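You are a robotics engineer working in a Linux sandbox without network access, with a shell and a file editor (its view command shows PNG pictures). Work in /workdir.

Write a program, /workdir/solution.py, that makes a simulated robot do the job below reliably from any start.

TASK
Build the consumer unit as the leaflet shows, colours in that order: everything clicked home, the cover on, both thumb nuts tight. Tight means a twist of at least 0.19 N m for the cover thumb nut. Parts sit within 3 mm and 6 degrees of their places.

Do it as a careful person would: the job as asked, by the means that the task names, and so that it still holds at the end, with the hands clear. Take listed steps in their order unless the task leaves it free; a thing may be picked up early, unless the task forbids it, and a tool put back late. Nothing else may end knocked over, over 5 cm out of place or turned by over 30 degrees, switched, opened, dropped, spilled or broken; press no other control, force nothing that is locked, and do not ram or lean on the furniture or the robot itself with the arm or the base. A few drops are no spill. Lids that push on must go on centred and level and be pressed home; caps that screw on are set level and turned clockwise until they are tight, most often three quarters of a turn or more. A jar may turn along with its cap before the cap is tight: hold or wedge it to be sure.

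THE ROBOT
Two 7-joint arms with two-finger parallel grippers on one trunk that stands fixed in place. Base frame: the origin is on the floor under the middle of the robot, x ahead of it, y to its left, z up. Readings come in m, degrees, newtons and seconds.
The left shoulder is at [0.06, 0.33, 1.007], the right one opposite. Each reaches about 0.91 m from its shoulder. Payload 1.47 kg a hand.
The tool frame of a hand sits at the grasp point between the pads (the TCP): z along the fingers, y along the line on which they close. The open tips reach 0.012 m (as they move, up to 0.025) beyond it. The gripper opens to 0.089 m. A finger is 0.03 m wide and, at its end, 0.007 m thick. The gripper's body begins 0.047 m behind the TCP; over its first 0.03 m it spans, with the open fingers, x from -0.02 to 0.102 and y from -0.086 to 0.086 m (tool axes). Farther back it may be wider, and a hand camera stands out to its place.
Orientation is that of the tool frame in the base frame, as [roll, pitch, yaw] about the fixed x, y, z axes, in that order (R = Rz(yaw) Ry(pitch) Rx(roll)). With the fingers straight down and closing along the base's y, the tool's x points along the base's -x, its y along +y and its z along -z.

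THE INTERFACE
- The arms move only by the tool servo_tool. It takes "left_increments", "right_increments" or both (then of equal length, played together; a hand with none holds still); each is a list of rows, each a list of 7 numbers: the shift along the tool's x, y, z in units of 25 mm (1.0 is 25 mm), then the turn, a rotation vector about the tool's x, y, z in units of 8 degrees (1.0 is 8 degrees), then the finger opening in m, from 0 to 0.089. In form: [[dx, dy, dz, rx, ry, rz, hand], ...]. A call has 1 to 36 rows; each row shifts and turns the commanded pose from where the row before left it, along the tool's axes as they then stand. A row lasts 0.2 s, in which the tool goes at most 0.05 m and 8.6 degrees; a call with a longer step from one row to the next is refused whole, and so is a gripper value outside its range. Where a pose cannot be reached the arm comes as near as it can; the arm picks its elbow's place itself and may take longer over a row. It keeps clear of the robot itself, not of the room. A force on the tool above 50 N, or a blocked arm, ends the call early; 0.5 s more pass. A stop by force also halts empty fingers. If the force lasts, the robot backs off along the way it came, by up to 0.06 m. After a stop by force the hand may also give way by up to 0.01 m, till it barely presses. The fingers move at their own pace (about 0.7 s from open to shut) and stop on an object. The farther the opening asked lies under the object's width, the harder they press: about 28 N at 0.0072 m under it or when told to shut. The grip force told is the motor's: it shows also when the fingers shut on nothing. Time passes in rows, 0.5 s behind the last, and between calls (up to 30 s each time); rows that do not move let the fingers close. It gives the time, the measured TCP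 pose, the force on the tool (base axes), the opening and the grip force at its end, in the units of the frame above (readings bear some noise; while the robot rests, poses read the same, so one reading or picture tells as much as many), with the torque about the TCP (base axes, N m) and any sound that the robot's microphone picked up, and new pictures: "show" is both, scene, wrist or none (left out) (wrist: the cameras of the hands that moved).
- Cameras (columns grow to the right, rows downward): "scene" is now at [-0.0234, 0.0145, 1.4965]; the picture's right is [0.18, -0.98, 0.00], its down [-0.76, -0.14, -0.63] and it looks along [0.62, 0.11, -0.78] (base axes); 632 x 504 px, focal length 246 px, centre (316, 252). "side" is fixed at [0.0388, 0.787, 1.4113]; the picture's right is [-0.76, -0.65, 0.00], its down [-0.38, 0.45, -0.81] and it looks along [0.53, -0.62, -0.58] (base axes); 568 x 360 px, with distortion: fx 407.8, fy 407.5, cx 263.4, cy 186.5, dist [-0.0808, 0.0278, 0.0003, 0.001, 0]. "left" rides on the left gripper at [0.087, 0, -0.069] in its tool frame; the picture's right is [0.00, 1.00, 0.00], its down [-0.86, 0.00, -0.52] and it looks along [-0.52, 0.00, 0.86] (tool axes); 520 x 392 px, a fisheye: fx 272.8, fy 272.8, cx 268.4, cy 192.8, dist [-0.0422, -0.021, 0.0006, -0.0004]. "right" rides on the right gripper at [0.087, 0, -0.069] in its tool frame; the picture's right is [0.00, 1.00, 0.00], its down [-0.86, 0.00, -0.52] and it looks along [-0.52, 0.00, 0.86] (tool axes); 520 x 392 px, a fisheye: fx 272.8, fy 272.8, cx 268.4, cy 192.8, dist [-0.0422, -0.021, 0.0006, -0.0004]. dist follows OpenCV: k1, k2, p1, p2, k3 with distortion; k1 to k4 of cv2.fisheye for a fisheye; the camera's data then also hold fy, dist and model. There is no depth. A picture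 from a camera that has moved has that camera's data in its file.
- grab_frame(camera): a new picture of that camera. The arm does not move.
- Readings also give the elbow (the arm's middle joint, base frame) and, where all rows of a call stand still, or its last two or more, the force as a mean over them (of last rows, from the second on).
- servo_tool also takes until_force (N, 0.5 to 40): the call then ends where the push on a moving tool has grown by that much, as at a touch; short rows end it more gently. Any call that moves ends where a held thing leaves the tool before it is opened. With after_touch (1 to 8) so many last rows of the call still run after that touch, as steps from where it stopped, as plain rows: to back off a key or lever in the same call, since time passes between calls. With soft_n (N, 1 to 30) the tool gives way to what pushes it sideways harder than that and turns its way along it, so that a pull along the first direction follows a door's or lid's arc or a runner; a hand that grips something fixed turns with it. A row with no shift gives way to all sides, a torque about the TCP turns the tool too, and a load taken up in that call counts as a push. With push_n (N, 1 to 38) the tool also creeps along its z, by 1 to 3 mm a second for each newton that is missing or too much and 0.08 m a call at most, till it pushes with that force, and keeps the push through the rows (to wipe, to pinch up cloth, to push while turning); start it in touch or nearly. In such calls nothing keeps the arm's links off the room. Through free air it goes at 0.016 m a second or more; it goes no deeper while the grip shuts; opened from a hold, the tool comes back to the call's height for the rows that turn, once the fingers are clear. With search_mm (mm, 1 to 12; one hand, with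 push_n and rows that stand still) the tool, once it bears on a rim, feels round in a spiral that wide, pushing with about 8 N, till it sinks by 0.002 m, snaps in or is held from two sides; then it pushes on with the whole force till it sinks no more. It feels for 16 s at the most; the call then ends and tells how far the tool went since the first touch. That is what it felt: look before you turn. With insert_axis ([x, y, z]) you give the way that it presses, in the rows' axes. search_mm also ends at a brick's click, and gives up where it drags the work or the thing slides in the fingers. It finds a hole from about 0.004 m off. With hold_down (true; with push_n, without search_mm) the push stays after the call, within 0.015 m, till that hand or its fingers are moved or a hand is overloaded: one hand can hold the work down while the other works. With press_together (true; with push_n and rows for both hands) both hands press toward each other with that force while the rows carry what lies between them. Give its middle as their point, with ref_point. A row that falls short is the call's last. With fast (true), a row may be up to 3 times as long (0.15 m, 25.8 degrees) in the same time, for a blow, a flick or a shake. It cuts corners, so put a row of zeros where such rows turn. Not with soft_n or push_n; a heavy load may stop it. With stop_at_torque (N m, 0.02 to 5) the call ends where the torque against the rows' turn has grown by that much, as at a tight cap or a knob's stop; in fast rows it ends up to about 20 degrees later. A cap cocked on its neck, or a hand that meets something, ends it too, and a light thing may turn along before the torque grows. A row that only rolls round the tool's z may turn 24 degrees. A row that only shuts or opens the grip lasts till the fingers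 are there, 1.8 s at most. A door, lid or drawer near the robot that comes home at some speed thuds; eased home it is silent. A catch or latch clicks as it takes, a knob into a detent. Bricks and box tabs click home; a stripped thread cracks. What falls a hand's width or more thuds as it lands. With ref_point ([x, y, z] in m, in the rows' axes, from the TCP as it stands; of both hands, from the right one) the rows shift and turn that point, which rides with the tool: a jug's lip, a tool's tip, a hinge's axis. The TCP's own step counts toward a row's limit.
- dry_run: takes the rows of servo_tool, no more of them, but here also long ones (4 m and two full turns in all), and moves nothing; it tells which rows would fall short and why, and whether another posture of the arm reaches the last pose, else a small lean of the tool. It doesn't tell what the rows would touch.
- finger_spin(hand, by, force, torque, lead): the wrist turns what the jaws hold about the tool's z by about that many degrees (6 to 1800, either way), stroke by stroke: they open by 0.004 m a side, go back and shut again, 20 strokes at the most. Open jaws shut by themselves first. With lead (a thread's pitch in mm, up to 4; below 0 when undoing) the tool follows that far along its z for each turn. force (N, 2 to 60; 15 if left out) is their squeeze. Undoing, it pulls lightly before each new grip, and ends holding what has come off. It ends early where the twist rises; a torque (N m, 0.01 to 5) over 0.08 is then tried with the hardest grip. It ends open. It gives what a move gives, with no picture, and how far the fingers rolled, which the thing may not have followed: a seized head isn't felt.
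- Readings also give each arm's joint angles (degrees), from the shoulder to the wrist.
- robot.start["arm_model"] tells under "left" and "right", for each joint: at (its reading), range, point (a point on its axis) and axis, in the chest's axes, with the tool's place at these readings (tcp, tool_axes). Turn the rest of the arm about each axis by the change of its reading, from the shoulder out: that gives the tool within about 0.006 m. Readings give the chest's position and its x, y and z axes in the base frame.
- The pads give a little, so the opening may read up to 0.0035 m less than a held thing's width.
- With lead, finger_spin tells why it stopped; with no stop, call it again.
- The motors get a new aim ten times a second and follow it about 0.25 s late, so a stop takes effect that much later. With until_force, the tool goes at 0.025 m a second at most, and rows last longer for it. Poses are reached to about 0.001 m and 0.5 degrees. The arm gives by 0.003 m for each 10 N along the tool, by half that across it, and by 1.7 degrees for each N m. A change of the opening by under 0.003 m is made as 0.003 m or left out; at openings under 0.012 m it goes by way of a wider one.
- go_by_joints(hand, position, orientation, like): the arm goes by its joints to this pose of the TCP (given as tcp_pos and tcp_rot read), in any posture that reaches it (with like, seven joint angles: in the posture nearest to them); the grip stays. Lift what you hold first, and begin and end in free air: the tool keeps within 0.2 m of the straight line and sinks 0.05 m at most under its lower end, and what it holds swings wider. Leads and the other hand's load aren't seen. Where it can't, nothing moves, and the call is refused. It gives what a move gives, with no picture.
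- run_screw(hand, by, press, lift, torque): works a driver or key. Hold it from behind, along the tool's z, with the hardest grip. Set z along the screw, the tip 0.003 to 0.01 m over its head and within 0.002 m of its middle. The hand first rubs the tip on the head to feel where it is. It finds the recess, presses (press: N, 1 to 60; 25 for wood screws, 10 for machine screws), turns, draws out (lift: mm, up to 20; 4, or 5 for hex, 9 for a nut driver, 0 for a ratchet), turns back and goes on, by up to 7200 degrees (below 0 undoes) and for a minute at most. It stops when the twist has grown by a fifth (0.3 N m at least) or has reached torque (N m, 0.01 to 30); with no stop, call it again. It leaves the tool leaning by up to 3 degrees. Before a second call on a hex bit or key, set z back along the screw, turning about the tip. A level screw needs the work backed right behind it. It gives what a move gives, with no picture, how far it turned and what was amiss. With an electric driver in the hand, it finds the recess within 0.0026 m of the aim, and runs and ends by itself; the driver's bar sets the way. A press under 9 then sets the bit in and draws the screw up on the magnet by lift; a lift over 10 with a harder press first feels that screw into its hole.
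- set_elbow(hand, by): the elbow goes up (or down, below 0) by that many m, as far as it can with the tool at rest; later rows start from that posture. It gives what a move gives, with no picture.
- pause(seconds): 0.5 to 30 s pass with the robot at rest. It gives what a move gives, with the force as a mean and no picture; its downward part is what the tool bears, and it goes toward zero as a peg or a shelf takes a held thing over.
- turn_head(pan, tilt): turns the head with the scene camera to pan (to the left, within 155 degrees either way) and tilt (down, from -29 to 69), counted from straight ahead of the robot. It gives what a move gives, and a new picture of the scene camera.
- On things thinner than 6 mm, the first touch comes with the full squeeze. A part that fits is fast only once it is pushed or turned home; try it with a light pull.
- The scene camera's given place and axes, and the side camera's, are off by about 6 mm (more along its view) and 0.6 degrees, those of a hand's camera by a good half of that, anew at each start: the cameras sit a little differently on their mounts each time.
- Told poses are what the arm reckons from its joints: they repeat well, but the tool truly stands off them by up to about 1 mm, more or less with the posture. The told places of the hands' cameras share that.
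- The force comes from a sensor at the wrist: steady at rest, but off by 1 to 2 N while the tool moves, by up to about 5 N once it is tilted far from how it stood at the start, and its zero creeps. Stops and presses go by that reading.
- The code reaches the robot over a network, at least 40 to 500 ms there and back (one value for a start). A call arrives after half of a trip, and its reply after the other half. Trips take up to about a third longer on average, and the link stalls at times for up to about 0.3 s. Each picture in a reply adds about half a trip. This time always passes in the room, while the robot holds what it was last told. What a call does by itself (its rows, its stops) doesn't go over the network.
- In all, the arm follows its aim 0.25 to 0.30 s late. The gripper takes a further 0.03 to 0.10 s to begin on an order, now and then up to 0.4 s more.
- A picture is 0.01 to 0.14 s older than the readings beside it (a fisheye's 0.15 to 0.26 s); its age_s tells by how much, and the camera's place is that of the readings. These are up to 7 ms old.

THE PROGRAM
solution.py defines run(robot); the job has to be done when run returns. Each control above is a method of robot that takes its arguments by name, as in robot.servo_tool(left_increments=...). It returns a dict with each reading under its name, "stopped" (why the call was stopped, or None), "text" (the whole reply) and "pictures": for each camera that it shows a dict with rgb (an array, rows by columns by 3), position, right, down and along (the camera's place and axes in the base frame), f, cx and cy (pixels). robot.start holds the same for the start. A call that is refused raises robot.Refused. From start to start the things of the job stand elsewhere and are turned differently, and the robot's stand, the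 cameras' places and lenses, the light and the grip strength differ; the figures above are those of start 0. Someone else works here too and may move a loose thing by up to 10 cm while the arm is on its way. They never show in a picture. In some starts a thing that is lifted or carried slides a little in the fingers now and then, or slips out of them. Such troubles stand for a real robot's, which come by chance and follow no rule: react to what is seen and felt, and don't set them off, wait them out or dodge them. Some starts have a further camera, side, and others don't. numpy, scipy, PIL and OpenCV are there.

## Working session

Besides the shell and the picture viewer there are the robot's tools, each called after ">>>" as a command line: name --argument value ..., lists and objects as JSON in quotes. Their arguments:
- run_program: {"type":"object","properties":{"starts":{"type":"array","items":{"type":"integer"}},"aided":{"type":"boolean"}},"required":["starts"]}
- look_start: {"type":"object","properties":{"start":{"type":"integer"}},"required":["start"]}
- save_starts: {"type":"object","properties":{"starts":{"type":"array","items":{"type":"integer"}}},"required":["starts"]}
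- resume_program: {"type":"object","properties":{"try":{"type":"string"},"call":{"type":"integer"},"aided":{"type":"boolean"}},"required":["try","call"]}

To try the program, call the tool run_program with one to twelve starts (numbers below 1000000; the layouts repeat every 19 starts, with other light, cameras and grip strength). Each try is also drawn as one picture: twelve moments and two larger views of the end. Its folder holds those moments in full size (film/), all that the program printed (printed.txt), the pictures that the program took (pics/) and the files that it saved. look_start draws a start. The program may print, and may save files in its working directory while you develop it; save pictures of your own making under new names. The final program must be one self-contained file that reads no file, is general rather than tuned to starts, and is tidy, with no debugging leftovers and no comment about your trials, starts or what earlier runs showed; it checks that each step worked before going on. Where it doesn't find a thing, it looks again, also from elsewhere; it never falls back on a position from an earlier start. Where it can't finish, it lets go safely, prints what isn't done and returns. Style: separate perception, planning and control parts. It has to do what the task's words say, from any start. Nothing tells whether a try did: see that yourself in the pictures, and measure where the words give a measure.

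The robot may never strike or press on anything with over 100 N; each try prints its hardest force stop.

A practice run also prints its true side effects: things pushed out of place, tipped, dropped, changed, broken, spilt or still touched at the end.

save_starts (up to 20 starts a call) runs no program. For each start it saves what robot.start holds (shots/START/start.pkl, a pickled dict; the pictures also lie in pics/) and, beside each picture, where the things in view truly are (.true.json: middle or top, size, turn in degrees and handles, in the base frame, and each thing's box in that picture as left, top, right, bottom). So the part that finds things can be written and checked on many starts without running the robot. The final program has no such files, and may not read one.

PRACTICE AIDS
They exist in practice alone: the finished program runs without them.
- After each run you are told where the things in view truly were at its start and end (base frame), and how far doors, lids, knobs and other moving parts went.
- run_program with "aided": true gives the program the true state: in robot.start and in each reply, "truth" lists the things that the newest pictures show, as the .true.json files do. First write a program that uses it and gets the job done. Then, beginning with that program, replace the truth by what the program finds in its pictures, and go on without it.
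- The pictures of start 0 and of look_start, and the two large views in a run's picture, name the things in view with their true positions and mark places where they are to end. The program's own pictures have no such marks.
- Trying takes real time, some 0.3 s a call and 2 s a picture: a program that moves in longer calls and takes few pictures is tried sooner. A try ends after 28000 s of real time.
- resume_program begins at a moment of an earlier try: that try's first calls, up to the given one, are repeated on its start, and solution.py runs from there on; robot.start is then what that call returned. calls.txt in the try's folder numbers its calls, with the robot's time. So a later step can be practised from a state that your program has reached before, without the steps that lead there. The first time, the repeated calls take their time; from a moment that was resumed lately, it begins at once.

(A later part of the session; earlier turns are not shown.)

```bash
cd /workdir && cat src/f_planning.py src/g_grasps.py
```

```text
# ======================================================================================================
# Planning: what the arms reach and what is in their way
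# ======================================================================================================

SHOULDERS = {'left': np.array([60.0, 330.0, 1007.0]), 'right': np.array([60.0, -330.0, 1007.0])}
PARKING = {side: shift(350, 1.1 * shoulder[1], 1070) @ turn(X, 180) for side, shoulder in SHOULDERS.items()}
JOINT_SIGNS = {'left': np.array([-1, 1, -1, 1, -1, 1, -1]), 'right': np.ones(7)}
JOINT_AXES = np.array([Z, Y, Z, Y, Z, Y, Z])
JOINT_STEPS = np.array([[0, 0, 0], [0, 0, 0], [0, 0, 0], [52.5, 0, 293], [-77.5, 0, 342.5], [0, 0, 0], [-76, 0, 0]])
JOINT_RANGES = np.array([[-170, 170], [-110, 112], [-170, 170], [0, 176], [-170, 170], [-90, 172], [-168, 168]])
UPPER_ARM, FOREARM, WRIST_OFFSET = np.linalg.norm(JOINT_STEPS[[3, 4, 6]], axis=1)
UPPER_ARM_KINK, FOREARM_KINK = np.arctan2(JOINT_STEPS[3:5, 0], JOINT_STEPS[3:5, 2])
FLANGE_BEHIND, LONGEST_SPAN, ARM_RADIUS = 246.8, UPPER_ARM + FOREARM - 6, 50.0
WIDEST_OPENING, HOVER, CLEARANCE = 89.0, 70.0, 16.0
GRIPPER_BODY = (box((-22, 37), 50, (-77, -47), BLACK), box(38, 50, (-150, -77), BLACK),
                box((38, 66), 12, (-125, -82), BLACK), box((66, 103), 18, (-100, -58), BLACK))


def link_poses(side, joints):
    """For each row of joint angles: the poses of an arm's seven links and of its tool."""
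    poses = [shift(*SHOULDERS[side])]
    for step, axis, angles in zip(JOINT_STEPS, JOINT_AXES, (joints * JOINT_SIGNS[side]).T):
        joint = np.tile(shift(*step), (len(joints), 1, 1))
        joint[:, :3, :3] = Rotation.from_rotvec(np.outer(angles, axis), degrees=True).as_matrix()
        poses.append(poses[-1] @ joint)
    return np.stack([*poses[1:], poses[-1] @ shift(z=FLANGE_BEHIND) @ turn(Z, 180)], 1)


def solve_joints(side, tool, joints):
    """The joint angles nearest to some given ones that put the tool at a pose; None if there are none."""
    for _ in range(30):
        links = link_poses(side, joints[None])[0]
        error = np.append((tool - links[7])[:3, 3], 3 * rotation_vector(tool @ invert(links[7])))
        if np.linalg.norm(error) < 0.5:
            return joints
        axes = (links[:7, :3, :3] @ JOINT_AXES[..., None])[..., 0] * JOINT_SIGNS[side][:, None]
        slopes = np.c_[np.radians(np.cross(axes, (links[7] - links[:7])[:, :3, 3])), 3 * axes].T
        change = slopes.T @ np.linalg.solve(slopes @ slopes.T + 0.05 * np.eye(6), error)
        joints = np.clip(joints + change * min(1, 10 / np.abs(change).max()), *JOINT_RANGES.T)
    return None


def square_to(axes, vectors):
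    """What is left of some vectors square to some axes."""
    return vectors - dot(vectors, axes)[..., None] * axes


class Posture:
    """Roughly how an arm stands, elbow up, with its tool at some poses."""

    def __init__(self, side, tools):
        self.side, self.tools, self.fingers = side, tools, tools[..., :3, 2]
        self.flange = tools[..., :3, 3] - FLANGE_BEHIND * self.fingers
        plain = self.outward = unit(square_to(self.fingers, (self.flange - SHOULDERS[side]) * [1, 1, 0]))
        for _ in range(2):
            bend = square_to(self.fingers, self.forearm())
            self.outward = unit(np.sign(dot(bend, plain))[..., None] * bend + 0.2 * plain)
        self.sideways = np.cross(self.outward, self.fingers)
        self.roll = np.degrees(np.arctan2(dot(tools[..., :3, 0], self.sideways), dot(tools[..., :3, 0], self.outward)))

    @property
    def span(self):
        """From the shoulder to the wrist."""
        return self.flange - WRIST_OFFSET * self.outward - SHOULDERS[self.side]

    def pitch(self, link, other):
        """The angle from the vertical to the span, and the angle between the span and one of the two long links."""
        length = np.linalg.norm(self.span, axis=-1)
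        corner = np.arccos(np.clip((link ** 2 + length ** 2 - other ** 2) / (2 * link * length), -1, 1))
        return np.arccos(self.span[..., 2] / length), corner

    def forearm(self):
        angle = sum(self.pitch(FOREARM, UPPER_ARM))[..., None] - FOREARM_KINK
        return np.sin(angle) * unit(self.span * [1, 1, 0]) + np.cos(angle) * Z

    def joints(self):
        """The joint angles for a single pose; None if it is out of reach."""
        forearm, level = self.forearm(), unit(np.cross(Z, self.span))
        shoulder = np.subtract(*self.pitch(UPPER_ARM, FOREARM)) - UPPER_ARM_KINK
        rough = np.degrees([np.arctan2(self.span[1], self.span[0]), shoulder, 0,
                            sum(self.pitch(FOREARM, UPPER_ARM)) - FOREARM_KINK - shoulder,
                            np.arctan2(np.cross(level, self.sideways) @ forearm, level @ self.sideways),
                            np.arctan2(np.cross(forearm, self.fingers) @ self.sideways, forearm @ self.fingers),
                            -np.radians(self.roll)])
        return solve_joints(self.side, self.tools, rough * JOINT_SIGNS[self.side])

    def cost(self):
        """How awkward each pose is; infinite if it, or a hover above it, is out of reach."""
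        span, parked = self.span, PARKING[self.side][:2, 3] * [1, -1]
        stretch = np.maximum(np.linalg.norm(span, axis=-1), np.linalg.norm(span + HOVER * Z, axis=-1))
        room = np.minimum(*(np.linalg.norm(p[..., :2] - parked, axis=-1) for p in (self.flange, self.tools[..., :3, 3])))
        cost = (np.maximum(stretch - LONGEST_SPAN + 39, 0) / 30) ** 2 + (np.maximum(np.abs(self.roll) - 100, 0) / 40) ** 2
        possible = (stretch < LONGEST_SPAN) & (stretch > 330) & (span[..., 0] > 150) & (np.abs(self.roll) < 155) & (room > 240)
        return np.where(possible, cost, np.inf)

    def wrist_points(self):
        """Points in the wrist, also for the tool drawn back to a hover."""
        wrist = self.span + SHOULDERS[self.side]
        return np.stack([wrist, self.flange, self.flange + 80 * self.fingers,
                         wrist - HOVER * self.fingers, self.flange - HOVER * self.fingers], -2)


def within_reach(side, tool, margin=0.0):
    """A tool pose, drawn towards the shoulder as far as need be."""
    for _ in range(200):
        span = Posture(side, tool).span
        if np.linalg.norm(span) < LONGEST_SPAN - margin:
            break
        tool = shift(*-2 * unit(span * [1, 1, 0])) @ tool
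    return tool


def skin(solids, spacing, facing=lambda normal: True):
    """Points spread over those faces of some solids whose normals are wanted."""
    points = []
    for solid in solids:
        lower, upper, half = solid.lower, solid.upper, len(solid.lower) // 2
        quads = [*zip(lower, np.roll(lower, -1, 0), np.roll(upper, -1, 0), upper), lower[::half // 2], upper[::half // 2]]
        for (a, b, c, d), normal in zip(quads, solid.normals):
            if facing(normal):
                u, v = grid(*(np.linspace(0, 1, 2 + int(np.linalg.norm(e - a) / spacing)) for e in (b, d))).T[..., None]
                points.append((1 - v) * (a + u * (b - a)) + v * (d + u * (c - d)))
    return np.unique(np.vstack(points).round(3), axis=0)


@lru_cache(maxsize=None)
def hand_points(opening):
    """Points on the fingers, and points on the rest of the gripper, in the tool frame."""
    def leading(normal):
        return abs(normal[1]) < 0.9 and normal[2] > -0.5
    solids = finger_shape(opening).solids
    return skin(solids[0:2] + solids[4:6], 3.5, leading), skin([*solids[2:4], *solids[6:8], *GRIPPER_BODY], 9, leading)


def hand_cost(relief, tools, openings):
    """How nearly the gripper at each pose meets something; infinite if it does."""
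    fingers = np.vstack([hand_points(opening)[0] for opening in openings])
    cost = np.where(relief.headroom_at(tools, hand_points(max(openings))[1], 6) > 4, 0, np.inf)
    for margin, above, penalty in ((1.0, 1.0, np.inf), (1.0, 2.3, 2.0), (2.5, 1.5, 0.6), (4.5, 1.5, 0.3)):
        open_ones = np.flatnonzero(np.isfinite(cost))
        cost[open_ones[relief.headroom_at(tools[open_ones], fingers, margin) < above]] += penalty
    return cost


def can_descend(side, tool):
    """Whether an arm can come down to a pose from a hover above it."""
    joints = Posture(side, within_reach(side, raised(tool, HOVER))).joints()
    return joints is not None and solve_joints(side, tool, joints) is not None


class Airspace:
    """Finds ways through the air for an arm whose tool carries some points: its own and those of its load."""

    def __init__(self, side, relief, floor, load):
        self.side, self.relief, self.floor, self.load = side, relief, floor, load

    def lack(self, tools):
        """How much higher the tool would have to be to clear everything at all of some poses."""
        points = carry(tools, self.load)
        return CLEARANCE - min(self.relief.headroom(points, 12).min(), points[..., 2].min() - self.floor)

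    def above(self, tool):
        """The lowest pose in free air above a pose."""
        return within_reach(self.side, raised(tool, np.clip(self.lack(tool), 0, 200)))

    def climb(self, tool, height):
        """Poses that lead from a pose up to a height."""
        rise = max(height - tool[2, 3], 0)
        return [within_reach(self.side, raised(tool, z)) for z in np.linspace(0, rise, 1 + int(np.ceil(rise / 35)))]

    def way_down(self, start, tool):
        return self.climb(tool, start[2, 3])[::-1]

    def flight(self, joints, start, end):
        """Poses that lead up, the joint angles to swing across to, and poses that lead down from there."""
        height = min(start[2, 3], end[2, 3])
        while height < self.floor + 450:
            up, down = self.climb(start, height), self.climb(end, height)[::-1]
            first, last = solve_joints(self.side, up[-1], joints), Posture(self.side, down[0]).joints()
            if last is None:
                break
            links = link_poses(self.side, np.linspace(joints if first is None else first, last, 50))
            arm = np.hstack([links[:, 3:7, :3, 3], carry(links[:, 7], np.outer([-170, -250], Z))])
            lack = max(self.lack(links[:, 7]), ARM_RADIUS - self.relief.headroom(arm, ARM_RADIUS).min())
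            if lack < 4:
                return up[1:], last, down
            height += min(max(lack, 8), 60)
        return None


# ======================================================================================================
# Planning: grasps, and the steps that bring a part to its place
# ======================================================================================================

PAD_HALF_WIDTH, PAD_LENGTH = 15.0, 30.0
APPROACH_ANGLES = [quarter + angle for quarter in range(0, 360, 90) for angle in (0, 10, 20, 30, 45, 60, 70, 80)]
STEP_COST, STEEPEST_LEAN, STEEPEST_FINAL_LEAN, NUT_STROKE = 3.0, 61.0, 31.0, 90.0


@dataclass(eq=False)
class Grasp:
    """One grasp or, with arrays for its fields, many."""
    tool: np.ndarray    # the tool's pose in the part's frame
    width: float
    final: bool
    cost: float

    def __getitem__(self, index):
        return Grasp(self.tool[index], self.width[index], self.final[index], self.cost[index])


@dataclass(eq=False)
class Step:
    """One hand takes a part, which it regards as lying at one pose, and puts it at another."""
    side: str
    part: Thing
    grasp: Grasp
    source: np.ndarray
    target: np.ndarray
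    final: bool
    cost: float     # of this step and those that are to follow


def opening_for(width):
    return min(width + 11, WIDEST_OPENING)


def lean_of(tools):
    return np.degrees(np.arccos(np.clip(-tools[..., 2, 2], -1, 1)))


def covering_grasps(kind):
    """The ways in which the pads can cover enough of a kind's holds, the best first."""
    batches = []
    for hold, angle in itertools.product(kind.holds, APPROACH_ANGLES):
        low, high, across = np.array(hold.low, float), np.array(hold.high, float), np.eye(3)[hold.axis]
        middle, width = (low + high) / 2, float(across @ (high - low))
        along = turn(across, angle)[:3, :3] @ np.roll(across, 1)
        aside = np.cross(across, along)
        face = grid(*([0] if i == hold.axis else np.arange(low[i] + 0.5, high[i]) - middle[i] for i in range(3)))
        deep, wide = face @ along, face @ aside
        spots = grid(np.linspace(deep.max(), deep.min(), 13), np.linspace(-1, 1, 15) * (wide.max() + 9))
        depth, offset = spots.T[..., None]
        covered = (np.abs(wide - offset) < PAD_HALF_WIDTH - 1.5) & (deep < depth - 1) & (deep > depth - PAD_LENGTH)
        area = np.maximum(covered.sum(1), 1)
        cost = hold.cost + 80 / area + 0.04 * np.linalg.norm(covered @ face, axis=1) / area + 0.01 * np.abs(spots[:, 1])
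        for sign in (1, -1):
            tools = np.tile(pose_from([0, 0, 0], np.c_[sign * aside, sign * across, along]), (len(spots), 1, 1))
            tools[:, :3, 3] = middle + offset * aside + (depth - finger_reach(width)) * along
            batches.append([field[area > 20] for field in (tools, np.full(len(spots), width),
                                                           np.full(len(spots), hold.final), cost)])
    grasps = Grasp(*map(np.concatenate, zip(*batches)))
    return grasps[np.argsort(grasps.cost)]


def handling_costs(kind, grasps, pose, level):
    """For each grasp of a lone part at a pose: the cost of taking it by that grasp, and of setting it down."""
    tools, own = pose @ grasps.tool, Relief([Thing(kind, pose)])
    tips = tools[:, 2, 3] + tools[:, 2, 2] * finger_reach(grasps.width) - PAD_HALF_WIDTH * np.abs(tools[:, 2, 0])
    gap = tips - (grasps.width / 2 + 12) * np.abs(tools[:, 2, 1]) - level
    clear = (lean_of(tools) < STEEPEST_LEAN) & (np.abs(tools[:, 2, 1]) < 0.35) & (gap > -3.5)
    for width in np.unique(grasps.width[clear]):
        some = np.flatnonzero(clear & (grasps.width == width))
        clear[some] = own.headroom_at(tools[some], hand_points(width + 5)[0], 1.0) > 0.8
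        some, body = some[clear[some]], hand_points(opening_for(width))[1]
        lowest = in_batches(lambda batch: carry(batch, body)[..., 2].min(1), tools[some], 100)
        clear[some] = (own.headroom_at(tools[some], body, 2.5) > 3) & (lowest > level + 10)
    cost = np.where(clear, 0.5 * (lean_of(tools) / 30) ** 2, np.inf)
    return np.where(gap > 1.2, cost, np.inf), cost + 0.25 * np.maximum(1.2 - gap, 0)


@lru_cache(maxsize=None)
def grasps_of(kind, rests):
    """A kind's grasps for some rests, with their handling costs in each. Of much alike grasps only the best is kept."""
    grasps = covering_grasps(kind)
    costs = np.array([handling_costs(kind, grasps, shift(600, 0, 100) @ kind.rests[rest], 100) for rest in rests])
    suits = np.isfinite(costs).reshape(-1, len(grasps.cost)).T
    patches = grasps.tool[:, :3, 3] // np.where(grasps.final[:, None], [4, 4, 1.5], 10)
    traits = np.c_[suits, patches, grasps.width, grasps.tool[:, :3, :3].reshape(-1, 9).round(2) + 0.0]
    kept = np.unique(traits, axis=0, return_index=True)[1]
    kept = kept[suits[kept, ::2].any(1)]
    return grasps[kept], costs[..., kept].astype(np.float32)


def cheapest_chain(take, put, nodes, ends):
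    """The cheapest steps from node 0 to one of the end nodes, as (row taken at, column, row put at), and their cost.

    take and put hold the costs of each grasp (column) at each pose (row); poses that look alike share a node.
    """
    remaining = np.full(nodes.max() + 1, np.inf, np.float32)
    remaining[ends] = 0
    onward = (put + remaining[nodes, None]).min(0)
    for _ in range(4):
        np.minimum.at(remaining, nodes, (take + onward).min(1) + STEP_COST)
        onward = (put + remaining[nodes, None]).min(0)
    chain, node = [], 0
    while 0 < remaining[node] < np.inf:
        rows = np.flatnonzero(nodes == node)
        row, column = divmod((take[rows] + onward).argmin(), len(onward))
        target = (put[:, column] + remaining[nodes]).argmin()
        chain.append((rows[row], column, target))
        node = nodes[target]
    return chain, remaining[0]


class Planner:
    """Plans for one part: straight to its place, or by way of free spots where it is turned or changes hands.

    Its tables, take and put, have a row for each pose of the part and a column for each hand and grasp.
    """

    def __init__(self, scene, part, banned=(), ignored=()):
        self.scene, self.part, self.kind, self.banned = scene, part, part.kind, banned
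        self.relief = Relief(scene.known(part, *ignored), scene.table)
        upside_down = part.pose[2, 2] < -0.5
        self.rests = tuple(sorted({0, part.rest, int(upside_down)}))
        self.grasps, self.resting = grasps_of(self.kind, self.rests)
        self.poses = alike(self.kind, part.pose)
        taking = handling_costs(self.kind, self.grasps, part.pose, scene.level)[0]
        self.take = self.table(self.poses, taking + self.grasps.cost)
        self.put, self.nodes = self.take + np.inf, np.zeros(len(self.poses), int)

    def reaching(self, poses, usable):
        """The table of the costs of the arms' postures, for the usable grasps."""
        table = np.full((len(poses), len(SHOULDERS), len(usable)), np.inf, np.float32)
        tools = poses[:, None] @ self.grasps.tool[usable]
        for index, side in enumerate(SHOULDERS):
            posture = Posture(side, tools)
            wrist = posture.wrist_points()
            room = np.minimum(self.relief.headroom(wrist, ARM_RADIUS + 10), wrist[..., 2].min(-1) - self.scene.level - 10)
            table[:, index, usable] = np.where(room > ARM_RADIUS, posture.cost(), np.inf)
        return table.reshape(len(poses), 2 * len(usable))

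    def crowding(self, pose, row):
        """The cost of what stands near the gripper, for each column that is still possible in a row."""
        tools, possible = pose @ self.grasps.tool, np.isfinite(row).reshape(2, -1).any(0)
        cost = np.zeros(len(tools), np.float32)
        for width in np.unique(self.grasps.width[possible]):
            some = np.flatnonzero(possible & (self.grasps.width == width))
            cost[some] = hand_cost(self.relief, tools[some], (width, opening_for(width)))
        for tool in self.banned:
            cost[np.linalg.norm((tools - tool)[:, :3] * [40, 40, 40, 1], axis=(1, 2)) < 12] = np.inf
        return np.tile(cost, 2)

    def table(self, poses, costs):
        table = self.reaching(poses, np.isfinite(costs)) + np.tile(costs, 2).astype(np.float32)
        return table + np.array([self.crowding(pose, row) for pose, row in zip(poses, table)])

    def goal_table(self, goals):
        lean = lean_of(goals[0] @ self.grasps.tool)
        final = self.grasps.final & (lean < STEEPEST_FINAL_LEAN)
        table = self.table(goals, np.where(final, self.resting[0, 0] + lean / 7, np.inf))
        swing = round(NUT_STROKE / 2 / YAWS[1]) if self.kind is NUT else 0
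        return np.max([np.roll(table, step, 0) for step in range(-swing, swing + 1)], 0)

    def free_spots(self, rest):
        """Poses in one rest on free parts of the table, with a cost for how cramped and near the edge each is."""
        scene, step = self.scene, 5
        xs, ys = np.arange(WORK_AREA[0, 0], 800, step), np.arange(*WORK_AREA[:, 1], step)
        spots = grid(xs, ys)
        on_table = np.zeros((len(xs), len(ys)), np.uint8)
        cv2.fillConvexPoly(on_table, ((scene.table - WORK_AREA[0]) / step)[:, ::-1].astype(np.int32), 1)
        free = on_table * (self.relief.heights(spots, 4.5) == 0).reshape(on_table.shape)
        room, inland = (cv2.distanceTransform(np.pad(mask, ((1, 0), (1, 1))), cv2.DIST_L2, 5)[1:, 1:-1] * step
                        for mask in (free, on_table))
        blocks = (spots // 90) @ [1, 100]
        roomiest = [np.where(blocks == block, room.ravel(), 0).argmax() for block in np.unique(blocks)]
        places = np.array([shift(*spots[index], scene.level) for index in roomiest])
        poses = (places[:, None] @ alike(GROMMET, np.eye(4)) @ self.kind.rests[rest]).reshape(-1, 4, 4)
        outline = carry(poses, self.kind.shape.edge_samples(10)[0])[..., :2]
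        gaps, brink = (sample(image, ((outline - WORK_AREA[0]) / step)[..., ::-1]).min(1) for image in (room, inland))
        return poses[gaps > 18], (25 / np.maximum(gaps, 18) + np.maximum(80 - brink, 0) / 40)[gaps > 18]

    def add_free_spots(self, goal):
        """Adds rows for free spots on the table, as yet without the cost of what stands near them."""
        for rest, (taking, putting) in zip(self.rests, self.resting):
            spots, cramp = self.free_spots(rest)
            reaching = in_batches(lambda some: self.reaching(some, np.isfinite(putting)), spots, 20)
            detour = sum(np.linalg.norm((spots - end)[:, :2, 3], axis=1) for end in (self.part.pose, goal))
            looks = spots[..., 0 if self.kind.symmetry else 2:].round(2) + 0.0
            self.add_rows(spots, reaching + np.tile(np.float32(taking + self.grasps.cost), 2),
                          reaching + np.tile(putting, 2) + np.float32(cramp + detour / 500)[:, None],
                          np.unique(looks, axis=0, return_inverse=True)[1].ravel())

    def add_rows(self, poses, take, put, nodes):
        self.poses, self.nodes = np.vstack([self.poses, poses]), np.append(self.nodes, self.nodes.max() + 1 + nodes)
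        self.take, self.put = np.vstack([self.take, take], dtype='f'), np.vstack([self.put, put], dtype='f')

    def step(self, source, column, target, cost):
        side, grasp = divmod(column, len(self.grasps.cost))
        return Step(list(SHOULDERS)[side], self.part, self.grasps[grasp], self.poses[source], self.poses[target],
                    False, cost)

    def workable_chain(self, ends, exact):
        """The cheapest chain of steps that stands a closer look; exact holds the rows that have had one."""
        while True:
            chain, cost = cheapest_chain(self.take, self.put, self.nodes, ends)
            doubtful = {row for link in chain for row in link[::2]} - exact
            for row in doubtful:
                crowding = self.crowding(self.poses[row], self.put[row])
                self.take[row], self.put[row] = self.take[row] + crowding, self.put[row] + crowding
            exact |= doubtful
            steps, workable = [self.step(*link, cost) for link in chain], not doubtful
            for (source, column, target), step in zip(chain, steps) if workable else ():
                for table, row in ((self.take, source), (self.put, target)):
                    if not can_descend(step.side, self.poses[row] @ step.grasp.tool):
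                        table[row, column], workable = np.inf, False
            if workable:
                return steps

    def next_step(self, goal, aside=False):
        """The first step towards a goal pose, or just out of the way; None if there is no way."""
        if not np.isfinite(self.take).any():
            return None
        if not aside:
            goals = alike(self.kind, goal)
            put = self.goal_table(goals)
            self.add_rows(goals, put + np.inf, put, np.zeros(len(goals), int))
        exact = set(range(len(self.poses)))
        steps = [] if aside else self.workable_chain([1], exact)
        if not steps or steps[0].cost > 2 * STEP_COST + 1:
            self.add_free_spots(goal)
            far = np.linalg.norm((self.poses - goal)[:, :2, 3], axis=1) > 180
            steps = self.workable_chain(self.nodes[far] if aside else [1], exact)
        if steps:
            steps[0].final = not aside and len(steps) == 1
            return steps[0]
        return None


def choose_step(scene, kind, goal, banned):
    """The best step for the loose parts of a kind.

    A part that has fallen awry is first set flat on the table. If no part can be got at, a neighbour is cleared away.
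    """
    def cheapest(steps):
        return min(filter(None, steps), key=lambda step: step.cost, default=None)

    found = [part for part in scene.loose() if part.pose is not None]
    parts = [part for part in found if part.kind is kind]
    step = cheapest(Planner(scene, part, banned).next_step(scene.base.pose, aside=True)
                    for part in found if not part.lies_flat(scene.level))
    step = step or cheapest(Planner(scene, part, banned).next_step(goal) for part in parts)
    for part in parts if step is None else ():
        others = [other for other in found if other is not part]
        others.sort(key=lambda other: np.linalg.norm(other.centre - part.centre) - other.kind.shape.radius)
        for ignored in (*([other] for other in others[:4]), others[:2], others[:3], others[:5]):
            if Planner(scene, part, banned, ignored).next_step(goal):
                step = cheapest(Planner(scene, other, banned).next_step(part.pose, aside=True) for other in ignored)
                if step:
                    return step
    return step


def plan_tries(fitting, base):
    """The shifts from a seat to the poses from which it is tried: above it, then in rings, but not into a neighbour."""
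    rings = [(0, 0), *((1, angle) for angle in (-90, -30, 90, 210, 30, 150))]
    rings += [] if fitting.sidestep else [(2, angle) for angle in range(-90, 270, 45)]
    offsets = np.array([turn(Z, angle)[:3, 0] * number * fitting.ring for number, angle in rings])
    offsets[:, 0] = offsets[:, 0].clip(-0.6 if fitting.sidestep else -np.inf, None)
    return np.array([shift(*base[:3, :3] @ (offset + [0, fitting.bias, fitting.entry])) for offset in offsets])


def plan_press(part, base, busy_side):
    """The hand, and the pose of its shut fingers, with which a part that stands in its seat is best pressed."""
    pad = pose_from(carry(part.pose, np.array(part.kind.fitting.pad))[0], base[:3, :3])
    tools = [pad @ turn(Z, yaw) @ turn(Y, 180 + lean) @ shift(z=-finger_reach(0))
             for yaw in (90, 270) for lean in range(-30, 31, 10)]
    return min(itertools.product(SHOULDERS, tools),
               key=lambda press: Posture(*press).cost() + lean_of(press[1]) / 7 + (press[0] != busy_side))
```

```bash
cd /workdir && cat src/c_vision.py src/e_scene.py
```

```text
# ======================================================================================================
# Perception: pictures, colours, and fitting models to them
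# ======================================================================================================

CAMERA_ON_TOOL = pose_from([87, 0, -69], np.array([[0, 1, 0], [-0.8561, 0, -0.5168], [-0.5168, 0, 0.8561]]).T)

# For each colour: log(red / green), log(blue / green), their spread along and across that direction,
# and its brightness as a share of white: the least on a side face, the least on a top face, the most.
PALETTE = np.array([
    [0.20, -0.19, 0.065, 0.030, 0.22, 0.22, 0.80],    # table
    [0.01, -0.01, 0.040, 0.030, 0.30, 0.62, 1.50],    # white
    [-0.02, 0.04, 0.030, 0.025, 0.25, 0.45, 0.95],    # grey
    [-0.01, 0.05, 0.045, 0.040, 0.08, 0.22, 0.46],    # dark
    [-0.01, 0.03, 0.045, 0.040, 0.00, 0.00, 0.32],    # black
    [0.10, -0.08, 0.090, 0.060, 0.00, 0.00, 0.27],    # shadow
    [0.88, -0.05, 0.200, 0.080, 0.20, 0.45, 1.20],    # red
    [0.46, -0.75, 0.150, 0.070, 0.35, 0.65, 1.40],    # orange
    [0.19, -0.61, 0.100, 0.045, 0.30, 0.55, 1.40],    # brass
    [0.15, -0.97, 0.170, 0.045, 0.35, 0.55, 1.40],    # yellow
    [-0.45, -0.65, 0.140, 0.065, 0.12, 0.55, 1.20],   # lime
    [-0.54, -0.44, 0.150, 0.060, 0.20, 0.35, 0.85],   # green
    [-0.37, 0.51, 0.130, 0.065, 0.18, 0.45, 1.20],    # blue
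    [0.32, 0.56, 0.140, 0.055, 0.20, 0.40, 1.10],     # purple
    [0.50, -0.40, 0.110, 0.045, 0.45, 0.50, 1.30],    # copper
    [0.11, -0.27, 0.170, 0.030, 0.30, 0.52, 1.30],    # steel screws in brass
    [-0.16, 0.35, 0.120, 0.055, 0.10, 0.15, 0.70],    # navy: blue in the shade
    [-0.22, -0.48, 0.130, 0.070, 0.12, 0.25, 0.70],   # olive: lime in the shade
], np.float32)
DULLED = {BLUE: NAVY, LIME: OLIVE, BRASS: SCREWS}    # how narrow faces look when they are blurred or shaded


def colour_features(rgb):
    """Chroma and brightness of white-balanced pixels."""
    logs = np.log(rgb + 0.06)
    return logs[..., 0] - logs[..., 1], logs[..., 2] - logs[..., 1], rgb.max(-1)


def likeness(features, colour, on_top=False):
    """How well pixels go with a colour (one, or one for each pixel), from 0 to 1."""
    red, blue, brightness = features
    mid_red, mid_blue, along, across, side_low, top_low, high = np.moveaxis(PALETTE[colour], -1, 0)
    low = top_low if on_top else side_low
    hue = np.arctan2(mid_blue, mid_red)
    red, blue = red - mid_red, blue - mid_blue
    misfit = (((red * np.cos(hue) + blue * np.sin(hue)) / along) ** 2
              + ((blue * np.cos(hue) - red * np.sin(hue)) / across) ** 2
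              + ((brightness - np.clip(brightness, low, high)) / 0.05) ** 2)
    return 1 / (1 + (misfit / 5) ** 2)


def unlike(first, second):
    """Whether two colours can be told apart."""
    def typical(colour):
        return PALETTE[colour, 0], PALETTE[colour, 1], PALETTE[colour, 5:].mean(-1)
    return np.maximum(likeness(typical(first), second), likeness(typical(second), first)) < 0.4


def white_of(rgb):
    """The mean of a picture's brightest neutral pixels that are not burnt out."""
    pixels = rgb[::3, ::3].reshape(-1, 3).astype(np.float32)
    pixels = pixels[pixels.max(1) < 250]
    darkest = pixels.min(1)
    low, high = np.percentile(darkest, [95, 99])
    return pixels[(darkest >= low) & (darkest <= high)].mean(0)


def sample(image, pixels):
    """An image's values at pixel positions of any array shape."""
    flat = np.nan_to_num(pixels.reshape(-1, 2)).astype(np.float32)
    padded = np.resize(flat, (-(-len(flat) // 1024), 1024, 2)) if len(flat) else np.zeros((1, 1, 2), np.float32)
    values = cv2.remap(image, padded, None, cv2.INTER_LINEAR)
    return values.reshape(-1, *image.shape[2:])[:len(flat)].reshape(pixels.shape[:-1] + image.shape[2:])


class Camera:
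    """A hand's fisheye camera: its lens, the error of its mount and its colour cast."""

    def __init__(self, pictures):
        first = pictures[0]
        self.focus, self.middle = np.array([first['f'], first['fy']]), np.array([first['cx'], first['cy']])
        angles = np.linspace(0, 1.3, 1301)
        self.lens = angles, angles * (1 + sum(k * angles ** (2 * i + 2) for i, k in enumerate(first['dist'])))
        self.mount = np.eye(4)
        cast = np.median([white / white.mean() for white in (white_of(p['rgb']) for p in pictures)], 0)
        self.cast = cast.astype(np.float32)
        rows, columns = np.indices(first['rgb'].shape[:2])
        self.field = ((np.hypot(columns - self.middle[0], rows - self.middle[1]) < 252)
                      & (rows > 2) & (rows < 335) & (columns > 2) & (columns < columns.max() - 2))

    def pixels(self, points):
        radius = np.hypot(points[..., 0], points[..., 1]) + 1e-9
        scale = np.interp(np.arctan2(radius, points[..., 2]), *self.lens, right=9) / radius
        return points[..., :2] * scale[..., None] * self.focus + self.middle

    def rays(self, pixels):
        flat = (pixels - self.middle) / self.focus
        radius = np.hypot(flat[..., 0], flat[..., 1]) + 1e-9
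        angle = np.interp(radius, *self.lens[::-1])
        return np.concatenate([flat * (np.sin(angle) / radius)[..., None], np.cos(angle)[..., None]], -1)


class View:
    """One picture of a hand's camera, taken with the fingers at some opening."""

    def __init__(self, camera, picture, opening):
        self.camera = camera
        axes = np.array([picture['right'], picture['down'], picture['along']]).T
        self.told = pose_from(np.array(picture['position']) * 1000, axes)
        self.tool = self.told @ invert(CAMERA_ON_TOOL)
        rgb = cv2.GaussianBlur(picture['rgb'].astype(np.float32), (0, 0), 0.6) / camera.cast
        darkest = rgb.min(-1)[camera.field]
        red, blue, _ = colour_features(rgb[camera.field] / 200)
        brown = rgb[camera.field][(red > 0.1) & (blue < -0.08), 1]
        table_white = 1.9 * np.median(brown) if len(brown) > 5000 else 0
        self.rgb = rgb / np.float32(max(np.percentile(darkest, 97), table_white))
        self.clear = self.clear_of_fingers(max(0, round(opening)))

    def clear_of_fingers(self, opening):
        """The mask of the pixels that show the room."""
        eye = invert(self.tool) @ self.pose
        height, width = self.camera.field.shape
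        pixels = grid(np.arange(0, height, 2.0), np.arange(0, width, 2.0))[:, ::-1] + 0.5
        depth = finger_shape(opening, 1.0).cast(eye[:3, 3], self.camera.rays(pixels) @ eye[:3, :3].T)[0]
        free = np.isinf(depth).reshape(-(-height // 2), -1).repeat(2, 0).repeat(2, 1)[:height, :width]
        return (free & self.camera.field).astype(np.float32)

    @property
    def pose(self):
        return self.told @ self.camera.mount

    @property
    def eye(self):
        return self.pose[:3, 3]

    def pixels(self, points):
        pose = self.pose
        return self.camera.pixels((points - pose[:3, 3]) @ pose[:3, :3])

    def rays(self, pixels):
        return self.camera.rays(pixels) @ self.pose[:3, :3].T

    def shows(self, pixels):
        return sample(self.clear, pixels) > 0.99

    def features(self, pixels):
        return colour_features(sample(self.rgb, pixels))

    def render(self, things, pixels):
        """Distance, colour, normal and index of the thing that each pixel should show; -1 for the table."""
        rays, eye = self.rays(pixels), self.eye
        depth, colour = np.full(len(rays), np.inf), np.full(len(rays), TABLE)
        normal, owner = np.zeros((len(rays), 3)), np.full(len(rays), -1)
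        for index, thing in enumerate(things):
            distance, seen, facing = thing.cast(eye, rays)
            first = distance < depth
            depth[first], colour[first], normal[first], owner[first] = distance[first], seen[first], facing[first], index
        return depth, colour, normal, owner


class Contour:
    """The edges of a thing that a view should show, with the colours expected on their two sides."""

    def __init__(self, view, thing, others):
        self.view = view
        points, directions = thing.kind.shape.edge_samples(max(1.5, thing.kind.shape.radius / 35))
        self.points, self.directions = points, directions
        pixels, normals, stretch = self.project(thing.pose)
        usable = view.shows(pixels + 2 * normals) & view.shows(pixels - 2 * normals) & (stretch > 0.3)
        points, directions, pixels, normals = (a[usable] for a in (points, directions, pixels, normals))
        sides = np.concatenate([pixels - 0.35 * normals, pixels + 0.35 * normals])
        depth, colour, facing, owner = (a.reshape(2, len(points), *a.shape[1:])
                                        for a in view.render([thing, *others], sides))
        distance = np.linalg.norm(carry(thing.pose, points) - view.eye, axis=1)
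        touching = (owner == 0) & (np.abs(depth - distance) < 2)
        in_front = (depth < distance - 2).any(0)
        creased = (colour[0] != colour[1]) | ((facing[0] * facing[1]).sum(1) < 0.7) | ~touching.all(0)
        keep = touching.any(0) & ~in_front & creased
        self.points, self.directions, self.colours = points[keep], directions[keep], colour[:, keep]
        wide = np.concatenate([pixels[keep] - 1.8 * normals[keep], pixels[keep] + 1.8 * normals[keep]])
        broad = (view.render([thing, *others], wide)[1].reshape(2, -1) == self.colours).all(0)
        self.contrasting = broad & unlike(*self.colours)
        self.telling = self.contrasting if self.contrasting.sum() > 20 else broad & (self.colours[0] != self.colours[1])

    def project(self, pose):
        """Pixels of the edge points, the edges' normals there, and how little the edges are foreshortened."""
        world = carry(pose, self.points)
        pixels = self.view.pixels(world)
        step = self.view.pixels(world + 0.1 * self.directions @ pose[:3, :3].T) - pixels
        scale = 10 * np.linalg.norm(world - self.view.eye, axis=1) / self.view.camera.focus[0]
        return pixels, unit(step)[:, ::-1] * [-1, 1], np.linalg.norm(step, axis=1) * scale

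    def by_colour(self, pixels, normals, reach):
        """Offsets along the normals at which the expected change of colour is seen, and its strength."""
        steps = np.arange(-reach - 2, reach + 2.01, 0.5)
        line = pixels[:, None] + steps[:, None] * normals[:, None]
        features = self.view.features(line)
        lead = likeness(features, self.colours[0][:, None]) - likeness(features, self.colours[1][:, None])
        total = np.cumsum(np.pad(lead * self.view.shows(line), ((0, 0), (1, 0))), 1)
        change = ((total[:, 4:-5] - total[:, :-9]) - (total[:, 9:] - total[:, 5:-4])) / 8
        best = (change * (1 - 0.3 * (steps[4:-4] / reach) ** 2)).argmax(1)
        return steps[4:-4][best], np.maximum(change[np.arange(len(best)), best], 0) * self.contrasting

    def by_gradient(self, pixels, normals, reach):
        """Offsets along the normals at which the picture has an edge, and its strength."""
        steps = np.arange(-reach - 1, reach + 1.01, 0.5)
        line = pixels[:, None] + steps[:, None] * normals[:, None]
        along = normals[:, None, ::-1] * [1, -1]
        profile = sum(sample(self.view.rgb, line + k * along) for k in (-1, 0, 1)) / 3
        slope = np.linalg.norm(profile[:, 2:] - profile[:, :-2], axis=2)
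        before, middle, after = slope[:, :-2], slope[:, 1:-1], slope[:, 2:]
        peaks = ((middle >= before) & (middle > after)) * middle * np.exp(-(steps[2:-2] / reach) ** 2)
        rows, best = np.arange(len(pixels)), peaks.argmax(1)
        low, top, high = before[rows, best], middle[rows, best], after[rows, best]
        offsets = steps[2:-2][best] + np.clip(0.25 * (low - high) / (low - 2 * top + high - 1e-9), -0.5, 0.5)
        return offsets, np.clip((top - 0.025) / 0.12, 0, 1) * (peaks[rows, best] > 0)

    def sharp(self, pose):
        """For each edge point, whether the picture has any edge there."""
        offsets, strengths = self.by_gradient(*self.project(pose)[:2], 1.5)
        return (np.abs(offsets) < 0.8) & (strengths > 0.25)

    def support(self, pose):
        """For each edge point between different colours, whether the picture bears it out."""
        return (self.sharp(pose) | (self.by_colour(*self.project(pose)[:2], 1.5)[1] > 0.2))[self.telling]


COARSE = ((Contour.by_colour, 10), (Contour.by_colour, 6), (Contour.by_colour, 4))
FINE = ((Contour.by_colour, 3), (Contour.by_gradient, 2), (Contour.by_gradient, 1.5))


def fit(thing, views, others, apply, spread, stages):
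    """Adjusts some values till the thing's edges lie on those of the pictures, and returns the contours.

    apply(values) moves the thing (or the cameras); spread tells how far from zero each value may well be.
    """
    values, stiffness = np.zeros(len(spread)), 1 / np.square(spread)
    for number, (measure, reach) in enumerate(stages):
        apply(values)
        if number % 2 == 0:
            contours = [c for c in (Contour(view, thing, others) for view in views) if len(c.points)]
        if not contours:
            return []
        projected = [contour.project(thing.pose)[:2] for contour in contours]
        offsets, weights = map(np.concatenate, zip(*(measure(c, *p, reach) for c, p in zip(contours, projected))))
        pixels, normals = map(np.concatenate, zip(*projected))

        def travel(trial):
            apply(trial)
            moved = np.concatenate([c.view.pixels(carry(thing.pose, c.points)) for c in contours])
            return ((moved - pixels) * normals).sum(1)

        slopes = np.stack([travel(values + 0.01 * step) / 0.01 for step in np.eye(len(values))], 1)
        change = np.zeros(len(values))
        for tolerance in (1.0, 0.5, 0.3, 0.25):
            robust = weights / (1 + ((offsets - slopes @ change) / (tolerance * reach)) ** 2)
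            change = np.linalg.solve((slopes.T * robust) @ slopes + np.diag(stiffness),
                                     (slopes.T * robust) @ offsets - stiffness * values)
        values = values + change
    apply(values)
    return contours


def support(contours, pose):
    """The share of a thing's expected edges that the pictures show, and their number."""
    seen = np.concatenate([contour.support(pose) for contour in contours] + [np.zeros(0, bool)])
    return seen.sum() / max(len(seen), 1), len(seen)


def agreement(views, rivals, others):
    """How well each of two poses of a thing explains the colours of those pixels in which they differ."""
    total, count = np.zeros(2), 20
    for view in views:
        pixels = grid(*(np.arange(0.0, size, 2) for size in view.clear.shape))[:, ::-1]
        pixels = pixels[view.shows(pixels) & np.isfinite(rivals[0].cast(view.eye, view.rays(pixels))[0])]
        colours = np.array([view.render([rival, *others], pixels)[1] for rival in rivals])
        differ = colours[0] != colours[1]
        total += likeness(view.features(pixels[differ]), colours[:, differ]).sum(1)
        count += differ.sum()
    return total / count


def fit_standing(thing, views, others, stages, spread=(10, 10, 10)):
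    """Fits a thing's place and turn at its present height; returns its support."""
    start, middle = thing.pose, thing.centre
    spins_freely = not thing.kind.symmetry and thing.rest == 0

    def apply(values):
        thing.pose = shift(*middle) @ shift(*values[:2]) @ turn(Z, values[2]) @ shift(*-middle) @ start

    contours = fit(thing, views, others, apply, [*spread[:2], 1e-3 if spins_freely else spread[2]], stages)
    return support(contours, thing.pose)


# ======================================================================================================
# Perception: what is believed of the whole table
# ======================================================================================================

USUAL_TABLE_HEIGHT = 740.0
SEARCH_ORDER = (*reversed(MODULES), NEUTRAL_BAR, EARTH_BAR, NUT, GROMMET, BLANK)    # what hides others first


def showing(views, thing):
    """The views that show a good part of a large thing."""
    probes = carry(thing.pose, np.array([[x, y, 0] for x in (-60, 60) for y in (0, 60)]))
    return [view for view in views if view.shows(view.pixels(probes)).sum() >= 2]


class Scene:
    """The table, the base, the leaflet and the parts. A thing's pose is None while it is not known."""

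    def __init__(self):
        self.level = USUAL_TABLE_HEIGHT
        self.table = None
        self.base, self.leaflet = Thing(BASE), Thing(LEAFLET)
        self.parts = [Thing(kind) for kind, _ in BUILD]
        self.lost = {}      # the things that have to be looked for, each with its last pose

    def known(self, *left_out):
        things = (self.base, self.leaflet, *self.parts)
        return [thing for thing in things if thing.pose is not None and thing not in left_out]

    def loose(self, kind=None):
        return [part for part in self.parts if not part.fitted and kind in (None, part.kind)]

    def find_base(self, views):
        """Finds the base roughly, with cameras whose mounts are not yet known."""
        score, pose = Search(views, [], self.level).find_large(BASE)
        self.base.pose = pose if score > 0.15 else None
        return self.base.pose is not None

    def calibrate(self, views):
        """Finds the cameras' mounts, the table's height and the base's pose from many views of the base."""
        base, poses = self.base, []

        def adjust(camera, stages, height_spread):
            mount, start = camera.mount, base.pose

            def apply(values):
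                camera.mount = mount @ nudge(values[:6])
                base.pose = shift(*values[6:9]) @ spun(start, values[9])

            own = showing([view for view in views if view.camera is camera], base)
            contours = fit(base, own, [], apply, [4, 4, 4, 0.5, 0.5, 0.5, 20, 20, height_spread, 5], stages)
            return support(contours, base.pose)[0]

        cameras = list({id(view.camera): view.camera for view in views}.values())
        for camera in cameras:
            adjust(camera, COARSE[:1] * 2 + COARSE * 2 + FINE, 10)
            poses.append(base.pose)
        seen_level = np.mean([pose[2, 3] for pose in poses])
        if abs(seen_level - self.level) > 5:
            self.level = seen_level
        shares = []
        for index, camera in enumerate(cameras):
            base.pose = shift(z=self.level - poses[index][2, 3]) @ poses[index]
            shares.append(adjust(camera, COARSE[1:] + FINE * 2, 1e-4))
            poses[index] = base.pose
        base.pose = pose_from(np.mean(poses, 0)[:3, 3], np.mean(poses, 0)[:3, :3])
        return min(shares) > 0.55

    def find_missing(self, views, area=WORK_AREA):
        """Looks for every thing whose pose is not known."""
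        search = Search(views, self.known(), self.level)
        for thing in (*(part for part in self.parts if part.kind is COVER), self.leaflet):
            if thing.pose is None:
                score, thing.pose = search.find_large(thing.kind, area)
                if score * fit_standing(thing, showing(views, thing), search.known, COARSE[:1] + COARSE + FINE)[0] > 0.15:
                    search.add(thing)
                else:
                    thing.pose = None
        for part in (part for kind in SEARCH_ORDER for part in self.parts if part.kind is kind):
            if part.pose is None:
                score, pose = search.find_small(part.kind, area)
                if score > 0.15:
                    part.pose = pose
                    self.settle_way_round(part, views)
                    search.add(part)
        if self.table is None:
            self.table = search.table_outline()

    def find_fallen(self, part, views, area, last):
        """Looks for a part in any pose. Keeps what was believed of it if nothing is found."""
        score, pose = FallenSearch(part.kind, views, self.known(part), self.level).find(area, last)
        if score > 0.1:
            rests = np.array(part.kind.rests)
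            part.pose = max(alike(part.kind, pose), key=lambda twin: (rests[:, 2, :3] @ twin[2, :3]).max())
            self.settle_way_round(part, views)
            sunk = shift(z=self.level + rests[part.rest, 2, 3] - part.pose[2, 3]) @ part.pose
            if Thing(part.kind, sunk).lies_flat(self.level) and apart(sunk, part.pose)[0] < 2.5:
                part.pose = sunk

    def settle_way_round(self, part, views):
        """Turns a module end for end if the label on its nose shows that it lies so."""
        if part.kind in MODULES:
            turned = Thing(part.kind, part.pose @ turn(Z, 180))
            as_is, as_turned = agreement(views, (part, turned), self.known(part))
            if as_turned > 2 * as_is + 0.05:
                part.pose = turned.pose

    def lose(self, thing):
        self.lost[thing], thing.pose = thing.pose, None

    def check(self, view, thing):
        """Refits a thing that should be in a view, and notes whatever is no longer where it was."""
        self.settle_way_round(thing, [view])
        share, count = fit_standing(thing, [view], self.known(thing), COARSE[1:] + FINE)
        if share < 0.55 or count < 12:
            self.lose(thing)
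        self.forget_gone([view])

    def forget_gone(self, views):
        for view in views:
            for thing in self.gone(view):
                self.lose(thing)

    def track_base(self, view):
        """Refits the base as the arm now reckons it; keeps the old pose if too little of it shows."""
        base, start = self.base, self.base.pose
        others = [thing for thing in self.known(base) if not thing.fitted]
        whole = Thing(Kind('unit', Shape([solid.moved(invert(start) @ thing.pose) for thing in self.known(*others)
                                          for solid in thing.kind.shape.solids])), start)
        share, count = fit_standing(whole, [view], others, FINE, spread=(0.5, 0.5, 0.05))
        if share > 0.6 and count > 60 and apart(start, whole.pose)[0] < 3:
            for thing in self.known(*others):
                thing.pose = whole.pose @ invert(start) @ thing.pose

    def track_in_hand(self, thing, view, grasp):
        """The tool's pose in a held part's frame: as planned, or as a view shows it; None if the view shows neither."""
        tip, others = shift(z=finger_reach(grasp.width) - 5), self.known(thing)

        def apply(values):
            thing.pose = view.tool @ tip @ nudge(values) @ invert(grasp.tool @ tip)

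        apply(np.zeros(6))
        planned = support([Contour(view, thing, others)], thing.pose)[0]
        twist = 0.5 if thing.kind.symmetry else 1e-3
        share, count = support(fit(thing, [view], others, apply, [3, 0.3, 3, 0.5, 3, twist], COARSE * 2 + FINE), thing.pose)
        if count >= 10 and share > max(planned + 0.1, 0.65):
            return invert(thing.pose) @ view.tool
        return grasp.tool if count < 10 or planned > 0.35 else None

    def gone(self, view):
        """The loose things that a view should show plainly, but does not."""
        missing = []
        for thing in (part for part in self.loose() if part.pose is not None):
            offset = view.eye - thing.centre
            shown = view.shows(view.pixels(carry(thing.pose, thing.kind.shape.corners))).mean()
            if offset[2] > 0.55 * np.linalg.norm(offset) and shown > 0.6:
                contour = Contour(view, thing, self.known(thing))
                pixels, normals, _ = contour.project(thing.pose)
                seen = contour.by_colour(pixels, normals, 5)[1][contour.contrasting] > 0.2
                if len(seen) > 25 and seen.mean() < 0.3:
                    missing.append(thing)
        return missing
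```

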